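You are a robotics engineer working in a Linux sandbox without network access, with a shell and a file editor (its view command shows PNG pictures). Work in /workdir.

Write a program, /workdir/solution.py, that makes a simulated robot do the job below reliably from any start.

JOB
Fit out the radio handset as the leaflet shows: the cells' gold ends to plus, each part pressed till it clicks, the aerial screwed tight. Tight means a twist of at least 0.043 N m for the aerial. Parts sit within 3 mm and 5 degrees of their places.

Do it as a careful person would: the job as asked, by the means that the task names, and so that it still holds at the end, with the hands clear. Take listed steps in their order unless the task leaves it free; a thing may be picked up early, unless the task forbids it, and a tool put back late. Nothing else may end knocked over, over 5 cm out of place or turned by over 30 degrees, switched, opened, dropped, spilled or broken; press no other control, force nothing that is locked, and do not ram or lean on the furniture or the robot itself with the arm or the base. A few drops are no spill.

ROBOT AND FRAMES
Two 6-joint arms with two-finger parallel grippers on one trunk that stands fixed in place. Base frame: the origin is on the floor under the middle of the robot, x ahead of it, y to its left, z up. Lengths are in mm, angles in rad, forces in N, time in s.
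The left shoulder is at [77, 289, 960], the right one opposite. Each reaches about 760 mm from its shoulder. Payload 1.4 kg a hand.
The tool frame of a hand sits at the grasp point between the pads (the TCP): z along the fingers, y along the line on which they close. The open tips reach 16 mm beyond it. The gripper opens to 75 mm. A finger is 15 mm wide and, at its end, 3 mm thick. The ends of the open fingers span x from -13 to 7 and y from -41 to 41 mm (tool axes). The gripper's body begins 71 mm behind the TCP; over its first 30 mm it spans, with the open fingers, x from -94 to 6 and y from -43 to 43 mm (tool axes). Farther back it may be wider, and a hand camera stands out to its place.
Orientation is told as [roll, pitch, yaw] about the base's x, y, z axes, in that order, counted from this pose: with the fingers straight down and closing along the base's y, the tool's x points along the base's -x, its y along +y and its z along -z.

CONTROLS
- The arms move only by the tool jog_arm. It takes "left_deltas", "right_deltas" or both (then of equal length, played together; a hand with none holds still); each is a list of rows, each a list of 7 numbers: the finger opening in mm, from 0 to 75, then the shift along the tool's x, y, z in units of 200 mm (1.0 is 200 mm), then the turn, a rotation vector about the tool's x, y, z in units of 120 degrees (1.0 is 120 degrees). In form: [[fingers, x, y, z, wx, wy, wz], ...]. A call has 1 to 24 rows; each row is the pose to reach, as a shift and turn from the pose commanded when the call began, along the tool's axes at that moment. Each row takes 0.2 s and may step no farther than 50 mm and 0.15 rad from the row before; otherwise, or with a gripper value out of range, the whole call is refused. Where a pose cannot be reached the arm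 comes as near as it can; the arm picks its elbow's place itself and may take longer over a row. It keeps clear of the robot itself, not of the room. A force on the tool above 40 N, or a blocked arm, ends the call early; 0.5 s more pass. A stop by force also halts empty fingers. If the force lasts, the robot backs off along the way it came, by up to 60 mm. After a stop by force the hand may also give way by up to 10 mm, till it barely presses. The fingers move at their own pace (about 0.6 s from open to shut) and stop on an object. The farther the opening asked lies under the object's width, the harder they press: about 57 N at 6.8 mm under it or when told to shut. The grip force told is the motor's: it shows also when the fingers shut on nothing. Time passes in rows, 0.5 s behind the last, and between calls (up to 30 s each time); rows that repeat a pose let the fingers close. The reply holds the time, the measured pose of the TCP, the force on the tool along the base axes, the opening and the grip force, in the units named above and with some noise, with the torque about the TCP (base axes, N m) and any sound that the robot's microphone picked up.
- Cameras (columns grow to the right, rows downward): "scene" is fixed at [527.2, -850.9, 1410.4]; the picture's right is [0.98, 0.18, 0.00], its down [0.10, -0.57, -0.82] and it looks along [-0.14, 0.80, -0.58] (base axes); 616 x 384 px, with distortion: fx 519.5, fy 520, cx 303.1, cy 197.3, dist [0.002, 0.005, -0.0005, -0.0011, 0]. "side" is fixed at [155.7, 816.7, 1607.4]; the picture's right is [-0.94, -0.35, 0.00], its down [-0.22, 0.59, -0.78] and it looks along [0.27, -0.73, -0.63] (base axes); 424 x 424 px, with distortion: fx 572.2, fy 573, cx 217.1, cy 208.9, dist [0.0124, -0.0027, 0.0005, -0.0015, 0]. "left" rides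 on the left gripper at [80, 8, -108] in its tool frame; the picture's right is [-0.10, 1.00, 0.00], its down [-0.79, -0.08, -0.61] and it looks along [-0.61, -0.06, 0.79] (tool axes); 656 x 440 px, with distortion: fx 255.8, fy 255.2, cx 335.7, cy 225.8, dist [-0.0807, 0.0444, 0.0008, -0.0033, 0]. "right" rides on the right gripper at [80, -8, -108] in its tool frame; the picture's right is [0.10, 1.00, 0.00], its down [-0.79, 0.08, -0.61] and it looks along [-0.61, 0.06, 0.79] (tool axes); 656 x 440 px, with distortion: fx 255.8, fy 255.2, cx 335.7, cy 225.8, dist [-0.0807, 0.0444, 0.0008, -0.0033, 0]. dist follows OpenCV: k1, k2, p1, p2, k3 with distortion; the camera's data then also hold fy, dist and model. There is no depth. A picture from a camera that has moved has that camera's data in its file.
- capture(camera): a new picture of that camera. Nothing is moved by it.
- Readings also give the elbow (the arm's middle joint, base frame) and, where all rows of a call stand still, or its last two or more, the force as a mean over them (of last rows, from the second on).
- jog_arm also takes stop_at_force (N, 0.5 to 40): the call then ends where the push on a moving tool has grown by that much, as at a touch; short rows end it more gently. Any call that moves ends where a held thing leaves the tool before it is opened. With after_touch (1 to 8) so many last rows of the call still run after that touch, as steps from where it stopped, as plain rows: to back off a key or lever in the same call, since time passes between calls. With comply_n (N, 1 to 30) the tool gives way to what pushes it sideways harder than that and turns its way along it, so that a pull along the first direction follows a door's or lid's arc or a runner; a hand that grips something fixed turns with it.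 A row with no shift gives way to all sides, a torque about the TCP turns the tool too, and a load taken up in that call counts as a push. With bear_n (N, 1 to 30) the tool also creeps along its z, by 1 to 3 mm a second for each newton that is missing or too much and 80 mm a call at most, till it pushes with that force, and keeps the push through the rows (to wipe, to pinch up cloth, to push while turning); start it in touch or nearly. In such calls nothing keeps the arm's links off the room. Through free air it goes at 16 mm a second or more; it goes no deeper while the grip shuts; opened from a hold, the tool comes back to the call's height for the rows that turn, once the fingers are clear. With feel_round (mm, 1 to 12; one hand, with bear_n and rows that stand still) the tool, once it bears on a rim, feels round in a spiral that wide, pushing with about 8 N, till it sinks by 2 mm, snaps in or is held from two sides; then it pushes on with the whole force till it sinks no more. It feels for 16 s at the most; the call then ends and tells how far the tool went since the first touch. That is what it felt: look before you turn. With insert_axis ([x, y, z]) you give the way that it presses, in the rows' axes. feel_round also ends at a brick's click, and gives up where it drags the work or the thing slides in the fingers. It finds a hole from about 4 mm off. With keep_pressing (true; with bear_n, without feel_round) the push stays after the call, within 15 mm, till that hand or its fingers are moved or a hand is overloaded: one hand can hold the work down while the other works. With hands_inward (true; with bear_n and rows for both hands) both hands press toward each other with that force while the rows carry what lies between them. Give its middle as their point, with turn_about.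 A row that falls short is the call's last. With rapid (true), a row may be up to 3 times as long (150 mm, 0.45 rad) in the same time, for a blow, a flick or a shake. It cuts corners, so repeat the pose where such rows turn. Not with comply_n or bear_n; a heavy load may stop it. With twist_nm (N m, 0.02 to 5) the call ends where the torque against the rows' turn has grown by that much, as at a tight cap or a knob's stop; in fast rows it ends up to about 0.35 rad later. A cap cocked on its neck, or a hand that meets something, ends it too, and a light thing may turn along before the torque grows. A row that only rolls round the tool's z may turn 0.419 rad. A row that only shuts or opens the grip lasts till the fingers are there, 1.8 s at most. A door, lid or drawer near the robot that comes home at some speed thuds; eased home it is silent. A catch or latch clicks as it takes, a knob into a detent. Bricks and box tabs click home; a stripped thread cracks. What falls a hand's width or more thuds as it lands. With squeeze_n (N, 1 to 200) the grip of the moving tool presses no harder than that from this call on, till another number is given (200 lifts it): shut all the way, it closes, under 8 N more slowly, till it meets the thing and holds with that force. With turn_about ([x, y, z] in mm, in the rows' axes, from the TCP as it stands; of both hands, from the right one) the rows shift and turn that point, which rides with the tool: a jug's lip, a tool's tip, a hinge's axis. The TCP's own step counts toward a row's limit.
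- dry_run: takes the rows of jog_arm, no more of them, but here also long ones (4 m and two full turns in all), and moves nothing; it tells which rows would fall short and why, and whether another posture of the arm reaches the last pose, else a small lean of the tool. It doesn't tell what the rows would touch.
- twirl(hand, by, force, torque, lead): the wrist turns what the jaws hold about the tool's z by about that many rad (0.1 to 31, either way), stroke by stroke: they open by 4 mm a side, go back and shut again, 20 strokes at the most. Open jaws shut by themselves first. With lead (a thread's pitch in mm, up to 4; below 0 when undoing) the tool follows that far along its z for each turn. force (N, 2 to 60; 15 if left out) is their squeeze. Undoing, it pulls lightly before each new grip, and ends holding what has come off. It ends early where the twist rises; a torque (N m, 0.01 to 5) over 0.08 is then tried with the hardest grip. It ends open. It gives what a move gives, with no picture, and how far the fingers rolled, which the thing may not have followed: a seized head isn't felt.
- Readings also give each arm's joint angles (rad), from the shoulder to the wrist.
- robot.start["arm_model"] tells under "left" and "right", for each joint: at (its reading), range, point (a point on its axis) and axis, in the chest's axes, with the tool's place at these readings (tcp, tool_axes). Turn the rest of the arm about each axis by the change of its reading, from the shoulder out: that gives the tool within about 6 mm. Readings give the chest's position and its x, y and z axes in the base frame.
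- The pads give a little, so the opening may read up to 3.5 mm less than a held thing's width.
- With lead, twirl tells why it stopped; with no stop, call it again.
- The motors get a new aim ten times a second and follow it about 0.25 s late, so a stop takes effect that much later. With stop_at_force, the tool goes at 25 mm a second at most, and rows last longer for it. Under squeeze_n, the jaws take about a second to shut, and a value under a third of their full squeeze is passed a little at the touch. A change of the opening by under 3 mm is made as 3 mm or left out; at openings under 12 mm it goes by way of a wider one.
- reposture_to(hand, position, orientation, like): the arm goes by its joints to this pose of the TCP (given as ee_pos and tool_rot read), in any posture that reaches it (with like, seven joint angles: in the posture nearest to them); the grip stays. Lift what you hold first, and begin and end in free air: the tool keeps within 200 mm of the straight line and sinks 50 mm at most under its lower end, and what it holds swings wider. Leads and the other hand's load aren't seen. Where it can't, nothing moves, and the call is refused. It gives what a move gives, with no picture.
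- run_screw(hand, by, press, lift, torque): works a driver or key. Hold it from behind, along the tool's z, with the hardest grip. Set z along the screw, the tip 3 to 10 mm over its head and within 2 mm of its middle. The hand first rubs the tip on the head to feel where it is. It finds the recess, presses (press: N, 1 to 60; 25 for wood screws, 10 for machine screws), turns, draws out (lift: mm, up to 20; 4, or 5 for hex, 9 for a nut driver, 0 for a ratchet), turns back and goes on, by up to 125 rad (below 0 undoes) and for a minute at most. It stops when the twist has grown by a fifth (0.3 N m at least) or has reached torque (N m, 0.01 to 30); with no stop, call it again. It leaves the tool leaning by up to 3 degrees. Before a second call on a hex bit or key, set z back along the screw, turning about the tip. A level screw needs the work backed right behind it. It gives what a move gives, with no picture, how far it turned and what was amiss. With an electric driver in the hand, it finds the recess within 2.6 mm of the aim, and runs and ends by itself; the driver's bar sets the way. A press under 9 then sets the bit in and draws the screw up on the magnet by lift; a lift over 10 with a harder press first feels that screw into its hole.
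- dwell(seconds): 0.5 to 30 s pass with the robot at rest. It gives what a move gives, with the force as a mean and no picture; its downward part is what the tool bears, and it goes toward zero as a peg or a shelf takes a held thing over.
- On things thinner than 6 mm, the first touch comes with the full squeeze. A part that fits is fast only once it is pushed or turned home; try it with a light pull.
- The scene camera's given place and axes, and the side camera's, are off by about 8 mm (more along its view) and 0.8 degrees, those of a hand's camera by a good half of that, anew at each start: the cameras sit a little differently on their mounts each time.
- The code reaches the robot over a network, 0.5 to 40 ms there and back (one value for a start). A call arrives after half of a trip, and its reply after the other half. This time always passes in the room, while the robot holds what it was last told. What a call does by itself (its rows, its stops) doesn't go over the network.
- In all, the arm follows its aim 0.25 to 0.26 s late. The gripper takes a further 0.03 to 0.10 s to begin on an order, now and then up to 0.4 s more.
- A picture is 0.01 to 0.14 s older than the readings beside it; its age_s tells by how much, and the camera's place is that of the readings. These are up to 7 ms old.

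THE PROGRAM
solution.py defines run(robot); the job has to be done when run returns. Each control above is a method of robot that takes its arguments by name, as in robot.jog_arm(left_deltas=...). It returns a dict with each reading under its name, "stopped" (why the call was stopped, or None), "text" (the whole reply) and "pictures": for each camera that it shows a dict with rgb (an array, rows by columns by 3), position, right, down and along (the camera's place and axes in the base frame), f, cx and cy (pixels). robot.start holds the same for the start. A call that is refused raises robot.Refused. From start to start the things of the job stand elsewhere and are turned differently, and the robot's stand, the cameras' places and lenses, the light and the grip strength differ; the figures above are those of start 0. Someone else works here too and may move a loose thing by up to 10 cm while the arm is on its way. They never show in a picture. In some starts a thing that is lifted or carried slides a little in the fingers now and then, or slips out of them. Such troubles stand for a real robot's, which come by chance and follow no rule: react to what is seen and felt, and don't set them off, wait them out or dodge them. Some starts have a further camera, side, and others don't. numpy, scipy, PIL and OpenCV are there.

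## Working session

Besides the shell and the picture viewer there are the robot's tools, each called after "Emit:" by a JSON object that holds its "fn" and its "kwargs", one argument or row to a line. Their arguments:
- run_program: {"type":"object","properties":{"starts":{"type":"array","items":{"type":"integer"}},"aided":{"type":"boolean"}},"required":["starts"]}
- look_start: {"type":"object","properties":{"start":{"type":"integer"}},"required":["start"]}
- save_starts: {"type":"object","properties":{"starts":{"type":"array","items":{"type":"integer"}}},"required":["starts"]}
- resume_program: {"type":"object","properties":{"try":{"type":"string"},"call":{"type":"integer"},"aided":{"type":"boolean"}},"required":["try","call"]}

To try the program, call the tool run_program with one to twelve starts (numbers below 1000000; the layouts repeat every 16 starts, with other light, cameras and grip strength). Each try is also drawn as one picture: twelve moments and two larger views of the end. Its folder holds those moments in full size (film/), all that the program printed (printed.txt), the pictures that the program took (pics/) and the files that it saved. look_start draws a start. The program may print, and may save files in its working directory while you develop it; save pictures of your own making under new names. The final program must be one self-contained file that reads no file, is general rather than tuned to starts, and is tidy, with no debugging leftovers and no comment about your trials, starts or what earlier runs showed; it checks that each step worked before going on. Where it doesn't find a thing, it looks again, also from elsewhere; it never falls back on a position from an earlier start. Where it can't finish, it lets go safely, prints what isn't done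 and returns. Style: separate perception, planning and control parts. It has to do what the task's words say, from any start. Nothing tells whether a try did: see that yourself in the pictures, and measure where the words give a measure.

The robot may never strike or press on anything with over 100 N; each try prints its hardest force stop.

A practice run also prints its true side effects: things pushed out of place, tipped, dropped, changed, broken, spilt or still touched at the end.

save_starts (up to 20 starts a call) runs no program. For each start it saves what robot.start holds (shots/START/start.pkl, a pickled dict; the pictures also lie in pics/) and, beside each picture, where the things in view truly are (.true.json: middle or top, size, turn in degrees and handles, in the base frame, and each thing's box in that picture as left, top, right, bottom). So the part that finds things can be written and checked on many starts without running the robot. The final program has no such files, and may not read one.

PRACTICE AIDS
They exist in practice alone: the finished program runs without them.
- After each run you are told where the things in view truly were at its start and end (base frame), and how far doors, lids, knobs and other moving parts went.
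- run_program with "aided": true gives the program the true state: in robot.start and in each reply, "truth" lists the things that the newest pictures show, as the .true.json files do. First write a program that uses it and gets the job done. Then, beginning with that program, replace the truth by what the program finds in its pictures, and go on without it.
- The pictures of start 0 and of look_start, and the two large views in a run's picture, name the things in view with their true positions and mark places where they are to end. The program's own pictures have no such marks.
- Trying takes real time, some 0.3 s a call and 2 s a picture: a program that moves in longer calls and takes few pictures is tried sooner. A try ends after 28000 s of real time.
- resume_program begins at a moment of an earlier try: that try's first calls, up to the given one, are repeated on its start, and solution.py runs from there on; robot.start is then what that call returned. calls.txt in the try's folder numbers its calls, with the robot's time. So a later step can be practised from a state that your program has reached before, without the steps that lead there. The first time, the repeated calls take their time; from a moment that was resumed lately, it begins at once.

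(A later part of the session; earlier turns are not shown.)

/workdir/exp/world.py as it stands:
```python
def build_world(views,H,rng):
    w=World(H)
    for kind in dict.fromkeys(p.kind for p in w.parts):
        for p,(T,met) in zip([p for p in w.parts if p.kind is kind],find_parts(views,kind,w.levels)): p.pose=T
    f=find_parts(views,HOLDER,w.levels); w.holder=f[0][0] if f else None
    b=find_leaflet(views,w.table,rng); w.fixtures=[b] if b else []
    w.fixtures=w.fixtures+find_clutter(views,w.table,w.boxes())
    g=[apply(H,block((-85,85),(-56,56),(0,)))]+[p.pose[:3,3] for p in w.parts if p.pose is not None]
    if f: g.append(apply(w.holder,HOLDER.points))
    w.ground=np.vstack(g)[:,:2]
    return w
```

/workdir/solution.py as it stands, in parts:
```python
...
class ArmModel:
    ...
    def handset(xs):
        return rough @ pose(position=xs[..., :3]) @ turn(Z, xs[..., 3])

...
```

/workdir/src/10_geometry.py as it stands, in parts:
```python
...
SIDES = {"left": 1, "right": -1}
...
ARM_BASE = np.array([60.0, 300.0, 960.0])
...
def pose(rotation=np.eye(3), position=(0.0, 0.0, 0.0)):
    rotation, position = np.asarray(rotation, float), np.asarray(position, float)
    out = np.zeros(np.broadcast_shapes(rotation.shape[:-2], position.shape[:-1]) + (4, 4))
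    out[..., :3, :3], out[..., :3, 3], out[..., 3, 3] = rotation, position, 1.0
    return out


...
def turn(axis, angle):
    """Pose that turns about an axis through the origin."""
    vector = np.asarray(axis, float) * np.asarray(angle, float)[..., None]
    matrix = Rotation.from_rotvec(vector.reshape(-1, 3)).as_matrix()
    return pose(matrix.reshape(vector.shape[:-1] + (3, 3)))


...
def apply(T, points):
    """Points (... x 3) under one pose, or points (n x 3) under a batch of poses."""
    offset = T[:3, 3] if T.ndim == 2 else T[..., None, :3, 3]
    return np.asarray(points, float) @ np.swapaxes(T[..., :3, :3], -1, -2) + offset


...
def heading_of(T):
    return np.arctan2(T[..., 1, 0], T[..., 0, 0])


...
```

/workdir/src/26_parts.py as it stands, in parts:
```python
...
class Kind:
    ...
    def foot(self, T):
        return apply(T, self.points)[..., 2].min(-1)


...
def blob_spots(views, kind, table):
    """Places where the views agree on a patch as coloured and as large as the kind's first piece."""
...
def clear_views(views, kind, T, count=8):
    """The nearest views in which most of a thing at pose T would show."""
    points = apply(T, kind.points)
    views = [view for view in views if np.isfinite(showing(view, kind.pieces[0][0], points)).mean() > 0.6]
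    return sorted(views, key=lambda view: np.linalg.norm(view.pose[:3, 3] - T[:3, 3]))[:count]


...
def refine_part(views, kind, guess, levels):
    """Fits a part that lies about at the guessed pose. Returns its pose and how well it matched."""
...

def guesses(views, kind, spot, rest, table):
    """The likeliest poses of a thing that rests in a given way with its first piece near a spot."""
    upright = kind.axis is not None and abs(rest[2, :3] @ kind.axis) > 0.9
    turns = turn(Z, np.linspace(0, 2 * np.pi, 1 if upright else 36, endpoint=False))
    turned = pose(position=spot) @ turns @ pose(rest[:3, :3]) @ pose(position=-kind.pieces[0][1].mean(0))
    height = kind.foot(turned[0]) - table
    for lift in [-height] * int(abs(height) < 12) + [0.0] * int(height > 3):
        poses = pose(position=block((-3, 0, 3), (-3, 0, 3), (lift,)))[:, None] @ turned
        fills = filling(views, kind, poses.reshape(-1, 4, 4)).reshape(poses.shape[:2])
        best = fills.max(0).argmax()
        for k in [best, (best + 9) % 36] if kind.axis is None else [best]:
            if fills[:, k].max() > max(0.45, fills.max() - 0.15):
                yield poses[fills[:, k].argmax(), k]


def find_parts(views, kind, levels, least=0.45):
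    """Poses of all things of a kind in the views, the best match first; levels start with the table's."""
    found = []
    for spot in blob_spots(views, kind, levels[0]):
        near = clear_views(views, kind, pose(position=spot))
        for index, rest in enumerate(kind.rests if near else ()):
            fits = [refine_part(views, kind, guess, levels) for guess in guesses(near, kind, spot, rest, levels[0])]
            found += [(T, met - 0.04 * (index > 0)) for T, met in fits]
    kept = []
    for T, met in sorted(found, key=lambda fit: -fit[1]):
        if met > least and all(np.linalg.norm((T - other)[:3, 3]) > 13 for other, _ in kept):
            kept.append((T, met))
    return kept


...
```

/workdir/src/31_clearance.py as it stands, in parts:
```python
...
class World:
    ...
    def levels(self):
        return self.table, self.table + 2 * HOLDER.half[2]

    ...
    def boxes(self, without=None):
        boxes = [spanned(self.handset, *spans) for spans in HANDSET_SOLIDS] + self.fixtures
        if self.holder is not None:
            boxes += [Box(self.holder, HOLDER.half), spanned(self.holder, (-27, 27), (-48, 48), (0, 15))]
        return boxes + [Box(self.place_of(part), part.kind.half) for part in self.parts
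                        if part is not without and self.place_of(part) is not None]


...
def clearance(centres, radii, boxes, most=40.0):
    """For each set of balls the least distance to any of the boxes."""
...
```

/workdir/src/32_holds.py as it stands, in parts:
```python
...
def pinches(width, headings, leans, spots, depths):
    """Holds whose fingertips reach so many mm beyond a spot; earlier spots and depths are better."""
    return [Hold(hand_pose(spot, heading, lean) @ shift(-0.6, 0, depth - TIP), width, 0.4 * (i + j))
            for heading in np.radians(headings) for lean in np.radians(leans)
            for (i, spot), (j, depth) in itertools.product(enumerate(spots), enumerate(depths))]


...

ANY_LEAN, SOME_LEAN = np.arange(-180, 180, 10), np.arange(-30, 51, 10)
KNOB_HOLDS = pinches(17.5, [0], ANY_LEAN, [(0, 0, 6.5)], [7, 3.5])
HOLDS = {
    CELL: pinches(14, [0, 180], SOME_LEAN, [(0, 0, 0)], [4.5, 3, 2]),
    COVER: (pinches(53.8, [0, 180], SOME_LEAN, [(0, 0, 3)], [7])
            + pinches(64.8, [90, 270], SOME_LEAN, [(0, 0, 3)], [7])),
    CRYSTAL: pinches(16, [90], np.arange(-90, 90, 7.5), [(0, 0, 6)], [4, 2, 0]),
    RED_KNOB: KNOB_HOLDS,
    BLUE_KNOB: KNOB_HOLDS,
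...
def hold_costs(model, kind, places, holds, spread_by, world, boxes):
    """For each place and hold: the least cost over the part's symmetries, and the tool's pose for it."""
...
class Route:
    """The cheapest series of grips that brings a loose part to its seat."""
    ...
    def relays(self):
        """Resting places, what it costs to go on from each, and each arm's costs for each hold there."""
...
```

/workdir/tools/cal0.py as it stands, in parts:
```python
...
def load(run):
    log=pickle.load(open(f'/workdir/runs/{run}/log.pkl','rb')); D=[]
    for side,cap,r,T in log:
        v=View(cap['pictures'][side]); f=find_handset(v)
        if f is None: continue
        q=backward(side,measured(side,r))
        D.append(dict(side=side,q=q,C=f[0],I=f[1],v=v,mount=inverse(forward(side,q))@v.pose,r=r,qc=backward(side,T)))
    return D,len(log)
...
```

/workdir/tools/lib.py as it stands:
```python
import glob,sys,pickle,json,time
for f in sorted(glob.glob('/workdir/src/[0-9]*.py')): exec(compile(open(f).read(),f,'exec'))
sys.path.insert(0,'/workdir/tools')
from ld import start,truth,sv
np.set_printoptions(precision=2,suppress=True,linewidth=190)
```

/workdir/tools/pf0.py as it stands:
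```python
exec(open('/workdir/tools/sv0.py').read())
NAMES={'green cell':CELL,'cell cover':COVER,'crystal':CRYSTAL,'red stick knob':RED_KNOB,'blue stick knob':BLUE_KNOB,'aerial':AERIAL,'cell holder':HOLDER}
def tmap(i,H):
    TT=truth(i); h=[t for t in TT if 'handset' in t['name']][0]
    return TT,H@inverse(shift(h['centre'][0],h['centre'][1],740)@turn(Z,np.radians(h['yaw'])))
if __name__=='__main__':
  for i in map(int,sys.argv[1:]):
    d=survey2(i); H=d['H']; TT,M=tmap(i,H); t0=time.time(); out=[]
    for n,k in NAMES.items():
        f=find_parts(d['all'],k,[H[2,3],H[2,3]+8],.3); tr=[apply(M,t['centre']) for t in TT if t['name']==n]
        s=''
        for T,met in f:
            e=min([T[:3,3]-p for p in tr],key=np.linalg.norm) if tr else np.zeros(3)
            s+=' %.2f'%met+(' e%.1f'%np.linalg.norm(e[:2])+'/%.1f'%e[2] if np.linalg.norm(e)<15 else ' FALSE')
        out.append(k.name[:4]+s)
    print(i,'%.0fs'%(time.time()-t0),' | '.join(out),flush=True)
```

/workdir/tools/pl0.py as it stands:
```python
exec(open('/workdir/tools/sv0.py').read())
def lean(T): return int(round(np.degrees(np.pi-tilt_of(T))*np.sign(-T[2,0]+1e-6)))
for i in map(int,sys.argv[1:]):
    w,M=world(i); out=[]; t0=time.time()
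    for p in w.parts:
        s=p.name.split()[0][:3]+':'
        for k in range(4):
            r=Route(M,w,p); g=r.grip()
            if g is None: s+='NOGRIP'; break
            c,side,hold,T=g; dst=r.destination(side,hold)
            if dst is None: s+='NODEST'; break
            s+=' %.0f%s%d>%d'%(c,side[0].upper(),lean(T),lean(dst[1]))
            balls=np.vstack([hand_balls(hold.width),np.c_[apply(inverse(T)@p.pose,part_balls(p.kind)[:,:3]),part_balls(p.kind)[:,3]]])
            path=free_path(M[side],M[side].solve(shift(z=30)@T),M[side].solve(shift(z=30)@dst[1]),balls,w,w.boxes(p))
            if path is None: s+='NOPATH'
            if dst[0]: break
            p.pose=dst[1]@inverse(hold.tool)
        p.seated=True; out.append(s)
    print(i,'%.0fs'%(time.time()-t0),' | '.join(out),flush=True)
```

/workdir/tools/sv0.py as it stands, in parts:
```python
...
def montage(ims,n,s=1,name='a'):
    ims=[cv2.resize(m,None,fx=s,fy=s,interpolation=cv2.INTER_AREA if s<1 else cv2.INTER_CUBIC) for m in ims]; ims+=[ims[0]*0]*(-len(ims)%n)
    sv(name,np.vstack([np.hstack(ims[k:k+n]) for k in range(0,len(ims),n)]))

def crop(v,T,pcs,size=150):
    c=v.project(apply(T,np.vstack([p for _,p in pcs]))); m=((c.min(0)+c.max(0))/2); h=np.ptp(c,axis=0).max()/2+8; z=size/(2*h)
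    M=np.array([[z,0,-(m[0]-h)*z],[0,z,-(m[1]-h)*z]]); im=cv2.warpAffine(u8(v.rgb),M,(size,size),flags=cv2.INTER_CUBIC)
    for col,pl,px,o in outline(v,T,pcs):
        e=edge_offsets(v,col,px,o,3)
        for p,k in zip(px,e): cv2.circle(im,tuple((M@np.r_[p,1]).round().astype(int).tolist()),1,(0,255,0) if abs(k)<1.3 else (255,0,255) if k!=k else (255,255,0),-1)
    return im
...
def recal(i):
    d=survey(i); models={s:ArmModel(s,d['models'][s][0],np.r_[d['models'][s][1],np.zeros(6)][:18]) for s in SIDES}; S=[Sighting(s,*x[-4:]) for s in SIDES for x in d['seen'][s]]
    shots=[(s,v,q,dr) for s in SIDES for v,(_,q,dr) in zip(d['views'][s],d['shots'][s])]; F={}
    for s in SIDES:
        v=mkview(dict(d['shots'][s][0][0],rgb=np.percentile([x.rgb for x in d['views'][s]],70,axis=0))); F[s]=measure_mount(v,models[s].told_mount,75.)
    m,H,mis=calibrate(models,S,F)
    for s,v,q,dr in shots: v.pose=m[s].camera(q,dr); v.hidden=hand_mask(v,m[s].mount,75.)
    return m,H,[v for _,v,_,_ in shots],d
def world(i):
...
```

```bash
cd /workdir && cat > tools/pf2.py <<'E'
exec(open('/workdir/tools/pf0.py').read().split("if __name__")[0])
i=int(sys.argv[1]); k=AERIAL
m,H,V,d=recal(i); TT,M=tmap(i,H); p=[apply(M,t['centre']) for t in TT if t['name']=='aerial'][0]; print(p,H[2,3])
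L=[H[2,3],H[2,3]+8]
for spot in blob_spots(V,k,L[0]):
    if np.linalg.norm((spot-p)[:2])<40:
        near=clear_views(V,k,pose(position=spot)); print('spot',spot,len(near))
        for rest in k.rests:
            for g in guesses(near,k,spot,rest,L[0]): T,met=refine_part(V,k,g,L); print('  ',g[:3,3],T[:3,3],met)
T=pose(position=p); montage([crop(v,T,k.pieces,220) for v in clear_views(V,k,T,12)],6)
E
python3 tools/pf2.py 2; python3 tools/pf2.py 11
```

```text
[ 697.4  -167.12  793.47] 735.4682369840516
spot [ 698.59 -166.9   754.09] 8
   [ 725.77 -185.59  752.36] [ 733.78 -189.77  748.93] 0.151953718940234
[ 531.06 -121.82  797.21] 739.2096780690986
spot [ 534.03 -122.89  757.34] 8
```

View /workdir/tmp/a.png

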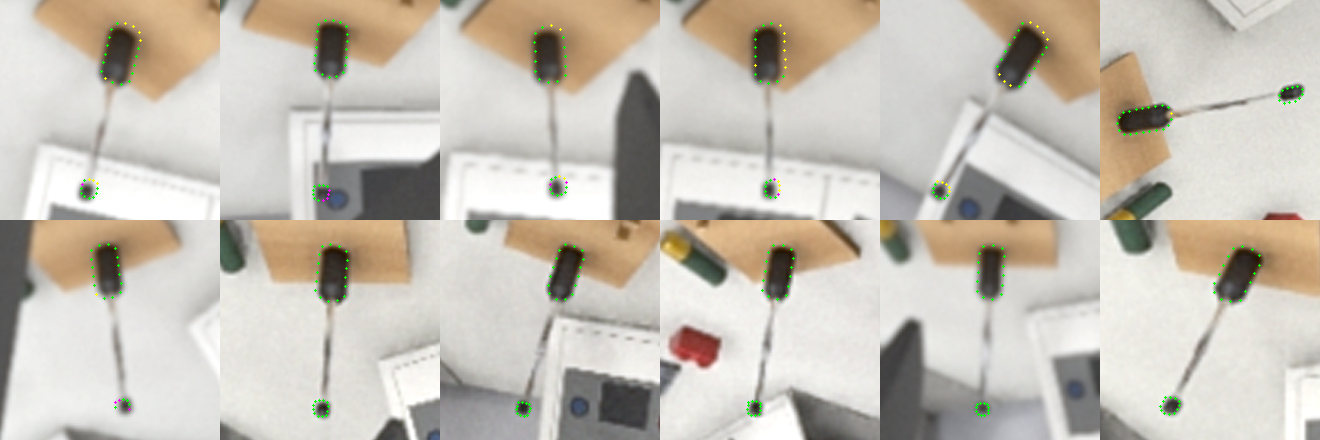

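```bash
cd /workdir && python3 - <<'E'
s=open('src/26_parts.py').read()
s=s.replace("def guesses(views, kind, spot, rest, table):","def guesses(views, kind, spot, rest, levels):")
s=s.replace("""    height = kind.foot(turned[0]) - table
    for lift in [-height] * int(abs(height) < 12) + [0.0] * int(height > 3):
""","""    lifts = np.array(levels) - kind.foot(turned[0])
    for lift in [*lifts[(lifts > -12) & (lifts < 14)], *[0.0] * int(lifts.max() < -3)]:
""")
s=s.replace("guesses(near, kind, spot, rest, levels[0])","guesses(near, kind, spot, rest, levels)")
open('src/26_parts.py','w').write(s)
E
rm tmp/world*.pkl
export OMP_NUM_THREADS=1 OPENBLAS_NUM_THREADS=1
(time python3 tools/pl0.py 0 1 2 3 4 5 6 7 > tmp/o1 2>&1 &  python3 tools/pl0.py 8 9 10 11 12 13 14 15 > tmp/o2 2>&1; wait); cat tmp/o1 tmp/o2
```

```text
0 2s fir: 2R20>20 | sec: 2R10>22 | cov: 2R30>30 | cry: 5L38>-52 | red: 1R10>10 | blu: 2R30>30 | aer: 2R30>30
1 2s fir: 4L10>10 | sec: 6R38>40 | cov: 1L10>10 | cry: 12L0>0 5L-30>60 | red: 2L-10>-10 | blu: 1L0>0 | aer: 2L30>30
2 6s fir: 2R-4>20 | sec: 12L40>40 2R10>14 | cov: 2L30>30 | cry: 12L8>8 5R-30>60 | red: 3R40>40 | blu: 1R10>10 | aer: 4R50>50
3 5s fir: 12R40>40 3L0>20 | sec: 4R40>41 | cov: 2L30>30 | cry: 5L37>-53 | red: 1L0>0 | blu: 3L40>40 | aer: 2L30>30
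4 2s fir: 5R17>10 | sec: 2R20>22 | cov: 2L20>20 | cry: 12L0>0 5L-30>60 | red: 1L0>0 | blu: 2L30>30 | aer: 2R20>20
5 2s fir: 3L30>31 | sec: 4R13>14 | cov: 2R-10>-10 | cry:NOGRIP | red: 2R20>20 | blu: 2R20>20 | aer: 1R10>10
6 4s fir: 10R2>0 3R30>41 | sec:NOGRIP | cov:NOGRIP | cry: 12L0>0 5L-30>60 | red: 1L-10>-10 | blu: 3L40>40 | aer: 3L40>40
7 4s fir:NOGRIP | sec: 4R24>22 | cov: 2L30>30 | cry: 12L0>0 5L-30>60 | red: 1L0>0 | blu: 2L20>20 | aer: 2R30>30
8 3s fir: 4L-15>-10 | sec:NOGRIP | cov: 1L10>10 | cry: 12L0>0 5L-30>60 | red: 2R30>30 | blu: 1L0>0 | aer: 2R20>20
9 2s fir: 3R30>31 | sec: 2R20>20 | cov: 2L30>30 | cry: 12L8>0 5R45>-45 | red: 2L30>30 | blu: 1L0>0 | aer: 3R40>40
10 4s fir: 10R30>30 2R0>20 | sec: 3R12>14 | cov: 3L40>40 | cry:NOGRIP | red: 2R20>20 | blu: 2L20>20 | aer: 1R10>10
11 2s fir: 2L11>14 | sec: 3R30>31 | cov: 2L20>20 | cry:NOGRIP | red: 2L20>20 | blu: 1L0>0 | aer: 2R-10>-10
12 3s fir: 2R20>22 | sec: 2R11>10 | cov: 2L20>20 | cry: 5L-30>60 | red: 1L0>0 | blu: 2L30>30 | aer: 1L0>0
13 6s fir: 3R20>28 | sec: 12R31>30 1L0>20 | cov: 2L20>20 | cry: 5L-30>60 | red: 1L0>0 | blu: 1L0>0 | aer: 3L40>40
14 3s fir:NOGRIP | sec: 3R30>31 | cov: 2L30>30 | cry: 5L-30>60 | red: 1L0>0 | blu: 2L20>20 | aer: 2R30>30
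15 2s fir: 3R20>36 | sec: 4R30>36 | cov: 2L20>20 | cry:NOGRIP | red: 3L30>30 | blu: 1L10>10 | aer: 2L30>30
real	2m48.809s
user	2m44.783s
sys	0m1.757s
```

```bash
cd /workdir && python3 - <<'E'
s=open('src/32_holds.py').read()
s=s.replace("""    CELL: pinches(14, [0, 180], SOME_LEAN, [(0, 0, 0)], [4.5, 3, 2]),
    COVER: (pinches(53.8, [0, 180], SOME_LEAN, [(0, 0, 3)], [7])
            + pinches(64.8, [90, 270], SOME_LEAN, [(0, 0, 3)], [7])),
    CRYSTAL: pinches(16, [90], np.arange(-90, 90, 7.5), [(0, 0, 6)], [4, 2, 0]),
""","""    CELL: (pinches(14, [0, 180], SOME_LEAN, [(0, 0, 0)], [4.5, 3, 2])
           + pinches(50, [90, 270], [0], [(0, 0, 0)], [3, 1.5])),
    COVER: (pinches(53.8, [0, 180], SOME_LEAN, [(0, 0, 3)], [7])
            + pinches(64.8, [90, 270], SOME_LEAN, [(0, 0, 3)], [7])),
    CRYSTAL: (pinches(16, [90], np.arange(-90, 90, 7.5), [(0, 0, 6)], [4, 2, 0])
              + [hold._replace(tool=turn(X, np.pi / 2) @ hold.tool)
                 for hold in pinches(24, [0], SOME_LEAN, [(0, 0, 0)], [2, 0])]),
""")
s=s.replace("np.arange(-30, 51, 10)","np.arange(-30, 61, 10)")
open('src/32_holds.py','w').write(s)
E
export OMP_NUM_THREADS=1 OPENBLAS_NUM_THREADS=1
(time python3 tools/pl0.py 0 1 2 3 4 5 6 7 > tmp/o1 2>&1 &  python3 tools/pl0.py 8 9 10 11 12 13 14 15 > tmp/o2 2>&1; wait); cat tmp/o1 tmp/o2
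```

```text
0 2s fir: 2R20>20 | sec: 2R10>22 | cov: 2R30>30 | cry: 5L38>-52 | red: 1R10>10 | blu: 2R30>30 | aer: 2R30>30
1 3s fir: 4L10>10 | sec: 6R38>40 | cov: 1L10>10 | cry: 12L0>0 5L-30>60 | red: 2L-10>-10 | blu: 1L0>0 | aer: 2L30>30
2 7s fir: 2R-4>20 | sec: 12L40>40 2R10>14 | cov: 2L30>30 | cry: 12L0>0 5R-30>60 | red: 3R40>40 | blu: 1R10>10 | aer: 4R50>50
3 5s fir: 12R40>40 3L0>20 | sec: 4R40>41 | cov: 2L30>30 | cry: 5L37>-53 | red: 1L0>0 | blu: 3L40>40 | aer: 2L30>30
4 2s fir: 5R17>10 | sec: 2R20>22 | cov: 2L20>20 | cry: 12L0>0 5L-30>60 | red: 1L0>0 | blu: 2L30>30 | aer: 2R20>20
5 2s fir: 3L30>31 | sec: 4R13>14 | cov: 2R-10>-10 | cry:NOGRIP | red: 2R20>20 | blu: 2R20>20 | aer: 1R10>10
6 4s fir: 10R12>10 3R30>41 | sec:NOGRIP | cov:NOGRIP | cry: 12L10>10 5L-30>60 | red: 1L-10>-10 | blu: 3L40>40 | aer: 3L40>40
7 4s fir:NOGRIP | sec: 4R24>22 | cov: 2L30>30 | cry: 12L10>10 5L-30>60 | red: 1L0>0 | blu: 2L20>20 | aer: 2R30>30
8 3s fir: 4L-15>-10 | sec:NOGRIP | cov: 1L10>10 | cry: 12L0>0 5L-30>60 | red: 2R30>30 | blu: 1L0>0 | aer: 2R20>20
9 2s fir: 3R30>31 | sec: 2R20>20 | cov: 2L30>30 | cry: 12L2>10 5R45>-45 | red: 2L30>30 | blu: 1L0>0 | aer: 3R40>40
10 5s fir: 10R30>30 2R0>20 | sec: 3R12>14 | cov: 3L40>40 | cry:NOGRIP | red: 2R20>20 | blu: 2L20>20 | aer: 1R10>10
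11 2s fir: 2L11>14 | sec: 3R30>31 | cov: 2L20>20 | cry:NOGRIP | red: 2L20>20 | blu: 1L0>0 | aer: 2R-10>-10
12 3s fir: 2R20>22 | sec: 2R11>10 | cov: 2L20>20 | cry: 5L-30>60 | red: 1L0>0 | blu: 2L30>30 | aer: 1L0>0
13 7s fir: 3R20>28 | sec: 12R31>30 1L0>20 | cov: 2L20>20 | cry: 5L-30>60 | red: 1L0>0 | blu: 1L0>0 | aer: 3L40>40
14 4s fir: 13R32>30 4R20>10 | sec: 3R30>31 | cov: 2L30>30 | cry: 5L-30>60 | red: 1L0>0 | blu: 2L20>20 | aer: 2R30>30
15 2s fir: 3R20>36 | sec: 4R30>36 | cov: 2L20>20 | cry:NOGRIP | red: 3L30>30 | blu: 1L10>10 | aer: 2L30>30
real	0m28.377s
user	0m27.004s
sys	0m0.786s
```

```bash
cd /workdir && cat > tools/pl1.py <<'E'
exec(open('/workdir/tools/sv0.py').read())
for i,k in [(5,3),(6,1),(6,2),(7,0),(8,1),(10,3),(11,3),(15,3)]:
    w,M=world(i); p=w.parts[k]
    for q in w.parts[:k]: q.seated=True
    print(i,p.name,p.pose[:3,3]-w.table*Z,'x axis',p.pose[:3,0],'z',p.pose[:3,2])
    holds=HOLDS[p.kind]; boxes=w.boxes(p)
    for s in SIDES:
        a=hold_costs(M[s],p.kind,p.pose[None],holds,12,w,boxes)[0].min(); b=hold_costs(M[s],p.kind,p.pose[None],holds,12,w,[])[0].min()
        c=[(j,len(boxes)) for j in range(len(boxes)) if hold_costs(M[s],p.kind,p.pose[None],holds,12,w,boxes[:j]+boxes[j+1:])[0].min()<999] if a>999 and b<999 else ''
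        print('   ',s,'r %.0f'%np.linalg.norm((p.pose[:3,3]-ARM_BASE*(1,SIDES[s],1))[:2]),a,b,c,len(w.fixtures))
    if w.fixtures: print('    leaflet gap',clearance(p.pose[None,None,:3,3],np.zeros(1),w.fixtures[:1],200.))
E
python3 tools/pl1.py
```

```text
5 crystal [365.82  20.9    3.84] x axis [ 0.06  1.   -0.  ] z [ 1.   -0.06 -0.  ]
    left r 414 0.421109596673659 0.421109596673659  6
    right r 443 0.44022419106080846 0.44022419106080846  6
    leaflet gap [200.]
6 second cell [695.05 -13.03   6.74] x axis [ 0.98 -0.19 -0.  ] z [0.01 0.02 1.  ]
    left r 708 1000.0 1000.0  14
    right r 697 1000.0 1000.0  14
    leaflet gap [42.83]
6 cover [675.02 104.2   10.7 ] x axis [ 0.31  0.95 -0.  ] z [0. 0. 1.]
    left r 645 1000.0 1.9302193178256972 [] 14
    right r 736 1000.0 1000.0  14
    leaflet gap [57.75]
7 first cell [575.84 -91.27   6.51] x axis [-0.31  0.95  0.  ] z [-0.06 -0.02  1.  ]
    left r 647 1000.0 1000.0  13
    right r 556 1.5671499877349295 0.7192724218540165  13
    leaflet gap [113.97]
8 second cell [614.27  -2.73   6.37] x axis [0.16 0.99 0.  ] z [ 0.06 -0.01  1.  ]
    left r 632 1000.0 1000.0  16
    right r 629 1000.0 1000.0  16
    leaflet gap [25.06]
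10 crystal [585.56  47.46   3.74] x axis [ 0.44  0.9  -0.  ] z [ 0.9  -0.44 -0.  ]
    left r 583 0.8838860631051417 0.8838860631051417  8
    right r 630 1000.0 1.9568470783946372 [] 8
    leaflet gap [107.18]
11 crystal [488.06 185.86   3.66] x axis [0.6 0.8 0. ] z [ 0.8 -0.6 -0. ]
    left r 443 0.4319875756668289 0.4319875756668289  16
    right r 648 1000.0 1.8501696930298335 [] 16
    leaflet gap [142.92]
15 crystal [449.2  196.84   3.5 ] x axis [-0.98  0.2  -0.  ] z [ 0.2   0.98 -0.  ]
    left r 403 0.4293272367206613 0.4293272367206613  22
    right r 631 2.045496789833336 2.041096428332676  22
    leaflet gap [200.]
```

```bash
cd /workdir && cat > tools/pl1.py <<'E'
exec(open('/workdir/tools/sv0.py').read())
for i,k in [(5,3),(7,0),(10,3),(11,3),(15,3)]:
    w,M=world(i); p=w.parts[k]
    for q in w.parts[:k]: q.seated=True
    r=Route(M,w,p); print(i,p.name,'H',w.handset[:3,3],np.degrees(heading_of(w.handset)),'seat',{s:(r.seat_cost[s]<999).sum() for s in SIDES},'relays',len(r.relays[0]),(r.relays[1]<999).sum())
    for b in w.fixtures: print('     ',(b.pose[:3,3]-w.table*Z).round(),b.half.round())
E
python3 tools/pl1.py | sed 's/np.int64//g'
```

```text
5 crystal H [521.16 -73.59 736.83] 138.5999792724555 seat {'left': (0), 'right': (21)} relays 80 40
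      [ 755. -110.  120.] [243. 160.  42.]
      [385. 355.  18.] [ 9.  9. 18.]
      [ 405. -520.   18.] [29. 19. 18.]
      [ 480. -518.   18.] [32. 19. 18.]
      [ 480. -428.   18.] [22. 19. 18.]
      [ 555. -420.   18.] [19. 19. 18.]
7 first cell H [474.28  37.8  740.41] -88.27784524885291 seat {'left': (27), 'right': (16)} relays 48 42
      [ 809. -141.  119.] [423. 160.  42.]
      [ 115. -362.   18.] [26. 19. 18.]
      [362. 325.  18.] [19. 12. 18.]
      [ 462. -362.   18.] [26. 22. 18.]
      [ 460. -272.   18.] [22. 19. 18.]
      [ 540. -361.   18.] [22. 29. 18.]
      [ 538. -270.   18.] [24. 22. 18.]
      [ 548. -688.   18.] [86. 22. 18.]
      [ 612. -265.   18.] [19. 26. 18.]
      [ 620. -644.   18.] [22. 32. 18.]
      [ 608. -362.   18.] [16. 16. 18.]
      [ 623. -736.   18.] [21. 61. 18.]
      [ 799. -688.   18.] [24. 61. 18.]
10 crystal H [515.37 -95.05 736.56] 137.49647893032375 seat {'left': (0), 'right': (21)} relays 80 40
      [ 811. -177.  120.] [345. 160.  42.]
      [ 458. -515.   18.] [29. 22. 18.]
      [ 532. -515.   18.] [29. 22. 18.]
      [ 530. -408.   18.] [12. 14. 18.]
      [ 538. -772.   18.] [15. 30. 18.]
      [ 535. -440.   18.] [ 9.  9. 18.]
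      [ 608. -412.   18.] [22. 22. 18.]
      [ 832. -482.   18.] [26. 16. 18.]
11 crystal H [431.47  89.81 739.21] 177.52696519579513 seat {'left': (36), 'right': (15)} relays 80 39
      [ 743. -147.  120.] [441. 160.  42.]
      [192. 522.  18.] [36. 26. 18.]
      [ 378. -660.   18.] [29. 22. 18.]
      [ 388. -375.   18.] [24. 22. 18.]
      [ 388. -282.   18.] [22. 16. 18.]
      [388. 310.  18.] [ 9. 16. 18.]
      [384. 455.  18.] [26. 12. 18.]
      [ 390. -742.   18.] [12.  9. 18.]
      [ 455. -698.   18.] [24. 76. 18.]
      [ 462. -375.   18.] [24. 22. 18.]
      [ 462. -288.   18.] [22. 22. 18.]
      [ 505. -532.   18.] [86. 54. 18.]
      [ 528. -752.   18.] [52. 22. 18.]
      [ 528. -660.   18.] [24. 22. 18.]
      [ 540. -282.   18.] [16. 24. 18.]
      [ 699. -715.   18.] [26. 62. 18.]
15 crystal H [538.94  63.18 740.49] 170.57593068714957 seat {'left': (0), 'right': (3)} relays 80 35
      [784. -43. 120.] [327. 160.  42.]
      [ 115. -145.   18.] [24. 19. 18.]
      [ 145. -125.   18.] [ 9.  9. 18.]
      [ 176. -187.   18.] [25. 13. 18.]
      [ 200. -190.   18.] [ 9.  9. 18.]
      [ 242. -205.   18.] [ 9. 12. 18.]
      [240. 580.  18.] [ 9.  9. 18.]
      [370. 550.  18.] [14. 19. 18.]
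      [370. 360.  18.] [ 9.  9. 18.]
      [ 442. -605.   18.] [24. 22. 18.]
      [ 448. -320.   18.] [24. 22. 18.]
      [ 450. -230.   18.] [19. 19. 18.]
      [ 521. -692.   18.] [16. 31. 18.]
      [ 520. -615.   18.] [49. 24. 18.]
      [ 522. -322.   18.] [26. 22. 18.]
      [ 522. -230.   18.] [19. 22. 18.]
      [ 570. -475.   18.] [84. 54. 18.]
      [ 592. -700.   18.] [44. 22. 18.]
      [ 592. -608.   18.] [22. 22. 18.]
      [ 598. -228.   18.] [16. 26. 18.]
      [ 764. -644.   18.] [29. 62. 18.]
      [ 770. -429.   18.] [25. 44. 18.]
```

```bash
cd /workdir && ls runs/011_start4 runs/010_start12 runs/013_start0; cat runs/011_start4/printed.txt | head -60; python3 -c "
import json;print(json.dumps(json.load(open('shots/0/pics/000_scene.true.json')) if __import__('os').path.exists('shots/0/pics/000_scene.true.json') else __import__('os').listdir('shots/0'))[:1500])"
```

```text
runs/010_start12:
calls.txt
film
film.png
log.pkl
pics
printed.txt
solution.py

runs/011_start4:
calls.txt
film
film.png
log.pkl
pics
printed.txt
solution.py

runs/013_start0:
calls.txt
film
film.png
pics
printed.txt
solution.py
survey.pkl
{"time_s": 0.0, "things": [{"name": "radio handset", "centre": [512.0, -40.0, 767.0], "size": [170.0, 112.0, 54.0], "yaw": -15.0, "tilt": 0, "foot_top_z": [740.0, 794.0], "box": [314, 205, 410, 265]}, {"name": "green cell", "centre": [528.0, -178.0, 747.0], "size": [50.0, 14.0, 14.0], "yaw": 19.0, "tilt": 0, "foot_top_z": [740.0, 754.0], "box": [351, 280, 378, 291]}, {"name": "green cell", "centre": [544.0, -258.0, 747.0], "size": [50.0, 14.0, 14.0], "yaw": -81.0, "tilt": 76, "foot_top_z": [739.0, 756.0], "box": [365, 306, 377, 333]}, {"name": "cell cover", "centre": [456.0, 128.0, 752.0], "size": [65.0, 54.0, 23.0], "yaw": 62.0, "tilt": 0, "foot_top_z":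 [740.0, 763.0], "box": [325, 173, 361, 201]}, {"name": "crystal", "centre": [372.0, -50.0, 744.0], "size": [16.0, 8.0, 24.0], "yaw": 130.0, "tilt": 90, "foot_top_z": [740.0, 748.0], "box": [287, 228, 300, 239]}, {"name": "red stick knob", "centre": [329.0, 32.0, 750.0], "size": [18.0, 18.0, 20.0], "yaw": 69.0, "tilt": 0, "foot_top_z": [740.0, 760.0], "box": [276, 201, 284, 212]}, {"name": "blue stick knob", "centre": [362.0, 156.0, 750.0], "size": [18.0, 18.0, 20.0], "yaw": 93.0, "tilt": 0, "foot_top_z": [740.0, 760.0], "box": [301, 172, 308, 183]}, {"name": "aerial", "centre": [482.0, -198.0, 798.0], "size": [15.0, 15.0, 100.0], "yaw": -77.0, "tilt": 0, "foot_top_z": [748.0, 848.0], "box": [334, 246, 343, 293]}, {"name": "yellow two-by-two sloped brick", "centre": [405.0, -465.0, 752.0], "size": [32.0, 32.0, 23.0], "yaw": 87
```

```bash
cd /workdir && for d in runs/00[4-9]* runs/010*; do echo == $d; head -c 1500 $d/printed.txt; echo; done | cut -c1-200 | head -120; head -c 1200 runs/010_start12/calls.txt
```

```text
== runs/004_start4
every row is in reach
left hand would fall short: row 1 (row 1: the arm can't take that pose from this posture; short by 475.0 mm and 0.0 rad; no clear posture reaches the last pose from here)
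clock: 127.7
left_ee_pos: [447.2, 290.2, 732.0]
left_tool_rot: [0.011, -0.019, 0.006]
left_force: [0.2, -0.5, 1.5]
left_wrist_torque: [0.03, 0.03, 0.05]
left_width: 29.7
left_grip_force: 0.0
left_joint angles: [0.026, 0.894, 0.0, 1.567, 0.663, 1.583, 0.031]
left_elbow: [286.1, 294.0, 1124.9]
right_ee_pos: [300.3, -301.0, 949.5]
right_tool_rot: [-0.009, 0.012, -0.012]
right_force: [3.1, 1.2, 1.0]
right_wrist_torque: [-0.05, 0.05, 0.02]
right_width: 74.9
right_grip_force: 0.1
right_joint angles: [0.0, 0.066, 0.0, 1.881, 1.206, 1.58, 0.012]
right_elbow: [96.9, -300.1, 1222.9]
left joints allow a turn about the tool's z of: [2.094, -2.094]
chest position: [-0.1, -0.2, 959.9]
chest axes: [[1.0, 0.0, 0.0], [0.0, 1.0, 0.0], [0.0, 0.0, 1.0]]
clock: 129.2
left_ee_pos: [447.6, 290.2, 731.9]
left_tool_rot: [0.011, -0.021, 0.006]
left_force: [0.0, -0.2, 2.7]
left_mean force: [0.53, -0.17, 1.81]
left_wrist_torque: [0.04, 0.03, 0.02]
left_width: 29.7
left_grip_force: 0.1
left_joint angles: [0.026, 0.894, 0.0, 1.567, 0.66, 1.583, 0.031]
left_elbow: [286.1, 294.0, 1124.9]
right_ee_pos: [300.3, -301.0, 949.5]
right_tool_rot: [-0.009, 0.012, -0.012]
right_force: [2.8, 0.0, 1.2]
right_mean force: [2.84, 0.06, 0.98]
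right_wrist_torque: [-0.05, 0.07, -0.06]
right_width: 74.9
right_grip_force: 0.1
right_join
== runs/005_start4
servo [2.98 2.12 1.62 1.28 2.61 1.44 2.91 2.  ] rot [0.11 0.3  0.01] [  6.  25.  13.  19.  14.  13.  -2. -31. -28. -17. -13. -12.]
servo [1.1  2.47 0.84 0.7  0.79 1.12 1.46 2.72] rot [ 0.   -0.55 -0.17] [  3.  25.   6.  12.  12.  13.  -4. -39. -15. -12. -13. -12.]
servo [3.35 2.31 2.2  5.53 0.83 2.09 6.85 0.73] rot [-0.05 -0.03  0.12] [  1.  23.  -3.   9.  10.  13.  -1. -33. -12.  -4. -12. -12.]
servo [4.1  4.72 6.3  2.55 3.75 0.51 0.59 1.3 ] rot [-0.1  -0.08  0.11] [ -0.  24.   5.  14.  10.  12.  -9. -33. -19. -13. -12. -12.]
servo [0.94 2.32 1.46 1.8  1.64 1.28 1.05 1.43] rot [-0.05 -0.25 -0.12] [  2.  23.   8.  11.   5.  12.  -9. -32. -17.  -9.  -9. -12.]
servo [1.74 1.82 1.29 1.6  2.55 1.12 0.93 0.93] rot [ 0.03 -0.1   0.11] [ -2.  27.   6.   7.   5.  12.  -6. -35. -16.  -7.  -9. -12.]
servo [6.4  6.17 3.68 5.99 2.01 4.07 3.39 3.09] rot [0.07 0.4  0.21] [  4.  25.   5.   1.   3.  13.  -2. -28. -13.  -6. -13. -13.]
servo [1.64 2.29 1.73 0.56 1.94 3.3  0.63 1.41] rot [-0.03 -0.16 -0.01] [  2.  25.   7.   8.   2.  13.  -0. -23. -13.  -2. -12. -13.]
servo [2.52 0.54 0.69 1.44 3.35 1.09 1.75 1.44] rot [-0.18 -0.33  0.12] [  1.  26.   8.  17.   2.  13.  -2. -23. -17.  -6. -11. -12.]
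servo [4.96 4.91 4.83 3.39 1.87 1.43 0.98 0.55] rot [ 0.1   0.19 -0.15] [  6.  26.  11.  18.  13.  15.  -2. -33. -21. -14. -11. -14.]
servo [2.15 2.99 2.04 1.27 2.01 0.97 1.14 3.11] rot [-0.2  -0.33  0.18] [  3.  22.   7.  11.   9.  11.  -1. -27. -16.  -7.  -9. -13.]
servo [2.64 2.48 1.09 2.49 1.57 
== runs/006_start4
dither 12
Traceback (most recent call last):
  File "solution.py", line 114, in run
    L.play([qt]*2+[qt+D*a*(-1)**i for i,a in enumerate(np.linspace(a0,a1,n))]+[qt]); show('')
    ~~~~~~^^^^^^^^^^^^^^^^^^^^^^^^^^^^^^^^^^^^^^^^^^^^^^^^^^^^^^^^^^^^^^^^^^^^^^^^^
  File "solution.py", line 79, in play
    s.take(s.robot.jog_arm(**{s.side+'_deltas':rows},**kw)); s.c=np.array(qs[-1])
           ~~~~~~~~~~~~~~~^^^^^^^^^^^^^^^^^^^^^^^^^^^^^^^^
Refused: row 4 steps farther than a row can; nothing moved

== runs/007_start4
dither 12
 [  2.9  -1.7   4.6  -1.3 -10.9   4.8] [ -2.0  -2.8  -0.4]
 [  4.9   3.9  -0.8  -8.6  -9.5   4.7] [  0.4  -4.4  -1.3]
 [ -0.8   5.2  -0.8  -5.8  -8.4   2.1] [  0.6  -1.4  -1.9]
 [  0.6   4.7   7.5   1.7  -4.7   3.6] [ -3.6   0.0  -3.9]
 [  5.5   6.7   0.6   0.4  -7.0   1.6] [ -2.3  -3.1  -3.0]
dither 20
 [ -3.4   6.5  -2.4   2.6  -6.9   1.6] [ -0.5   0.5  -2.2]
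 [ -2.1   5.5   1.5   5.6  -7.9   6.8] [ -2.6   0.2  -2.8]
 [  5.0   5.9   2.4   0.0   5.9   5.0] [ -1.9  -0.9  -3.1]
 [  3.8  11.7   6.4  -5.8   5.6   4.8] [ -2.3  -0.2  -6.5]
 [ -1.3  10.8   2.0   0.9  -7.9  -1.1] [ -2.3   0.1  -5.1]
dither 20
Traceback (most recent call last):
  File "solution.py", line 114, in run
    L.play([qt]*2+[qt+D*a*(-1)**i for i,a in enumerate(np.linspace(a0,a1,n))]+[qt]); show('')
    ~~~~~~^^^^^^^^^^^^^^^^^^^^^^^^^^^^^^^^^^^^^^^^^^^^^^^^^^^^^^^^^^^^^^^^^^^^^^^^^
  File "solution.py", line 79, in play
    s.take(s.robot.jog_arm(**{s.side+'_deltas':rows},**kw)); s.c=np.array(qs[-1])
           ~~~~~~~~~~~~~~~^^^^^^^^^^^^^^^^^^^^^^^^^^^^^^^^
Refused: row 4 steps farther than a ro
== runs/008_start4
stroke 3
 [  1.7   0.9   5.4  -2.1   2.3   1.7] [ -1.4   0.0  -1.7]
 [  1.9   2.2  -0.7   2.6   1.0   4.8] [ -0.9  -0.6  -0.8]
 [ -0.4   1.7  -0.2   0.6   3.8  -0.4] [  0.0   0.9  -0.7]
 [  3.7  -5.3   6.6  -0.9   6.9   3.6] [ -1.4  -0.2   0.6]
 [ -1.1  -0.7  -1.9  -0.4   1.1   3.8] [  0.9   0.2   0.8]
stroke 6
 [ -1.4   5.7  -1.7   0.2   4.5  -1.3] [  0.3   1.4  -2.0]
 [ -1.6   5.5  -4.6   7.2   2.8   0.5] [ -0.5   1.4  -1.3]
 [  1.2   0.7   5.1  -5.6   3.3   5.1] [ -0.4  -0.1  -1.5]
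 [  0.0  -2.0   5.1  -2.8   5.7   3.0] [ -0.4   1.0  -0.4]
 [ -1.2   1.4   1.6  -0.9   2.9  -0.1] [ -0.1   1.1  -1.0]
stroke 10
 [ -1.1  -0.7   3.8   1.1   5.8   3.8] [ -0.9   1.7  -0.7]
1 1.1 s reposture_to
2 2.0 s reposture_to
3 3.5 s jog_arm
4 3.5 s capture
5 5.2 s jog_arm
6 5.2 s capture
7 7.0 s jog_arm
8 7.0 s capture
9 8.7 s jog_arm
10 8.7 s capture
11 10.5 s jog_arm
12 12.2 s reposture_to
13 13.3 s reposture_to
14 13.3 s capture
15 14.6 s reposture_to
16 14.6 s capture
17 15.9 s reposture_to
18 15.9 s capture
19 17.1 s reposture_to
20 18.7 s reposture_to
21 19.9 s reposture_to
22 20.0 s capture
23 21.0 s reposture_to
24 21.0 s capture
25 22.2 s reposture_to
26 22.2 s capture
27 23.3 s reposture_to
28 23.3 s capture
```

```bash
cd /workdir && tail -n 32 runs/010_start12/solution.py; head -c 2500 runs/010_start12/printed.txt; echo ......; tail -n 25 runs/009_start12/solution.py; cat runs/009_start12/printed.txt | head -50
```

```text
    def servo(s,p,R,tol=.4,n=8):
        qt=ik(s.side,p,R); lever=np.array([450,450,350,240,170,80]); errs=[]
        for it in range(n):
            e=qt-s.q; act=abs(e)*lever>tol*.7; sg=(e<0).astype(int); c=s.c.copy(); q0=s.q.copy()
            c[act]=(qt+s.lag[sg,range(6)])[act]
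            s.ramp(c,tag='servo')
            for j in np.where(act)[0]:
                d=1-2*sg[j]; moved=(s.q[j]-q0[j])*d
                if moved>.001 or moved>.5*abs(e[j]): s.lag[sg[j],j]+=(.7 if abs(e[j])<.05 else 0)*(c[j]-s.q[j]-s.lag[sg[j],j])
                else: s.lag[sg[j],j]+=d*.002
            errs.append(np.linalg.norm(s.p-p))
            if errs[-1]<tol: break
        print('servo',np.array(errs),'rot',np.degrees(lg(s.R@R.T)),(s.lag*1000).round().ravel())
def run(robot):
    L=JArm(robot,'left'); Rr=JArm(robot,'right'); pics=[]
    Rr.jump([300,-300,980],rpy(0,0,0))
    L.jump([330,200,1000],rpy(0,0,0))
    for w in (75,50,20,0):
        L.w=w; L.play([L.c]*5); pics.append((('own',w),robot.capture(camera='left'),L.r))
    L.w=20; L.play([L.c]*5)
    first=True
    for R in (rpy(0,-1.5,-1.4)@rv([0,0,1.57]),rpy(0,-1.5,-1.4),rpy(0,-1.5,-1.4)@rv([0,0,-1.57])):
        L.jump([345,-40,925],R)
        if first: Rr.jump([375,-75,1010],rpy(0,-.42,0.3)); first=False
        pics.append((('other',),robot.capture(camera='right'),L.r))
    Rr.jump([300,-300,980],rpy(0,0,0))
    L.jump([330,200,1000],rpy(0,0,0))
    for tilt,p in ((.7,[350,-89,850]),(.3,[350,-89,880])):
        Rr.jump(p,rpy(0,-tilt,0)); pics.append((('aer',),robot.capture(camera='right'),Rr.r))
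    for yaw in (0,-1):
        Rr.jump([330,-210,800],rpy(0,-.5,yaw)); pics.append((('cell',),robot.capture(camera='right'),Rr.r))
    dump('log',pics)
......
                d=1-2*sg[j]; moved=(s.q[j]-q0[j])*d
                if moved>.001 or moved>.5*abs(e[j]): s.lag[sg[j],j]+=(.7 if abs(e[j])<.05 else 0)*(c[j]-s.q[j]-s.lag[sg[j],j])
                else: s.lag[sg[j],j]+=d*.002
            errs.append(np.linalg.norm(s.p-p))
            if errs[-1]<tol: break
        print('servo',np.array(errs),'rot',np.degrees(lg(s.R@R.T)),(s.lag*1000).round().ravel())
def run(robot):
    L=JArm(robot,'left'); Rr=JArm(robot,'right'); pics=[]
    Rr.jump([300,-300,980],rpy(0,0,0))
    L.jump([330,200,1000],rpy(0,0,0))
    for w in (75,50,20,0):
        L.w=w; L.play([L.c]*5); pics.append((('own',w),robot.capture(camera='left'),L.r))
    L.w=20; L.play([L.c]*5)
    first=True
    for R in (rpy(0,-1.5,-1.4)@rv([0,0,1.57]),rpy(0,-1.5,-1.4),rpy(0,-1.5,-1.4)@rv([0,0,-1.57])):
        L.jump([345,-40,925],R)
        if first: Rr.jump([390,-90,1030],rpy(0,-.15,0.3)); first=False
        pics.append((('other',),robot.capture(camera='right'),L.r))
    Rr.jump([300,-300,980],rpy(0,0,0))
    L.jump([330,200,1000],rpy(0,0,0))
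    for tilt,p in ((.7,[350,-89,850]),(.3,[350,-89,880])):
        Rr.jump(p,rpy(0,-tilt,0)); pics.append((('aer',),robot.capture(camera='right'),Rr.r))
    for yaw in (0,-1):
        Rr.jump([330,-210,800],rpy(0,-.5,yaw)); pics.append((('cell',),robot.capture(camera='right'),Rr.r))
    dump('log',pics)
Traceback (most recent call last):
  File "solution.py", line 112, in run
    if first: Rr.jump([390,-90,1030],rpy(0,-.15,0.3)); first=False
              ~~~~~~~^^^^^^^^^^^^^^^^^^^^^^^^^^^^^^^^
  File "solution.py", line 74, in jump
    s.take(s.robot.reposture_to(hand=s.side,position=[float(x) for x in p],orientation=[float(x) for x in torpy(R)])); s.c=ik(s.side,p,R)
           ~~~~~~~~~~~~~~~~~~~~^^^^^^^^^^^^^^^^^^^^^^^^^^^^^^^^^^^^^^^^^^^^^^^^^^^^^^^^^^^^^^^^^^^^^^^^^^^^^^^^^^^^^
Refused: it found no way there; nothing moved
```

```bash
cd /workdir && tail -n 28 runs/008_start4/solution.py; python3 - <<'E'
import re,numpy as np
cur=None;D={}
for l in open('/workdir/runs/008_start4/printed.txt'):
    if l.startswith(' ['):
        v=[float(x) for x in re.findall(r'-?\d+\.\d*',l)]
        D.setdefault(cur,[]).append(v)
    else: cur=l.strip()+' %d'%len(D)
np.set_printoptions(precision=1,suppress=True,linewidth=200)
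for k,v in D.items():
    try: v=np.array(v); print(k[:40].ljust(20),len(v),v.mean(0),v.std(0))
    except Exception: print(k,v)
E
```

```text
            errs.append(np.linalg.norm(s.p-p))
            if errs[-1]<tol: break
        print('servo',np.array(errs),'rot',np.degrees(lg(s.R@R.T)),(s.lag*1000).round().ravel())
def run(robot):
    np.set_printoptions(formatter={'float':lambda x:'%5.1f'%x})
    L=JArm(robot,'left'); Rr=JArm(robot,'right')
    Rr.jump([300,-300,950],rpy(0,0,0))
    p,R=np.array([480,150,840.]),rpy(0,-0.25,-0.3)
    L.jump(p,R); qt=L.c.copy(); D=np.array([10,32,-22,-20,-16,16])/1000
    rng=np.random.default_rng(0)
    def show(tag): print(tag,(L.q-qt)*1000,L.p-p)
    for n,a0,a1 in ():
      print('dither',n)
      for k in range(5):
        L.ramp(qt+rng.normal(size=6)*.03)
        L.play([qt]*2+[qt+D*a*(-1)**i for i,a in enumerate(np.linspace(a0,a1,n))]+[qt]); show('')
    sg=np.sign(D)
    for n in (3,6,10):
      print('stroke',n)
      for k in range(5):
        L.ramp(qt+rng.normal(size=6)*.02)
        a=qt-D-sg*.025; b=qt+D*.8; t=np.arange(1,n+1)/n
        L.play([(a+L.c)/2]+[a]*3+[a+(b-a)*x for x in t]+[b]*2); show('')
    for s_ in (1,-1):
      print('pulse',s_)
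      L.play([qt]*2+[qt+D*a*(-1)**i for i,a in enumerate(np.linspace(1.6,.5,12))]+[qt])
      for a in (.6,.8,1,1.1,1.2,1.3,1.4,1.6,1.8,2.2):
        q0=L.q.copy(); L.play([q0+s_*D*a,q0]); print(a,(L.q-q0)*1000)
stroke 3 0           5 [ 1.2 -0.2  1.8 -0.   3.   2.7 -0.6  0.1 -0.4] [1.7 2.7 3.5 1.6 2.2 1.8 0.9 0.5 0.9]
stroke 6 1           5 [-0.6  2.3  1.1 -0.4  3.8  1.4 -0.2  1.  -1.2] [1.1 3.  3.8 4.3 1.1 2.3 0.3 0.6 0.5]
stroke 10 2          5 [ 0.3  0.4  2.6 -0.3  4.8  3.7 -0.6  0.7 -0.9] [0.8 1.9 2.8 3.1 1.4 0.9 0.5 0.6 0.5]
```

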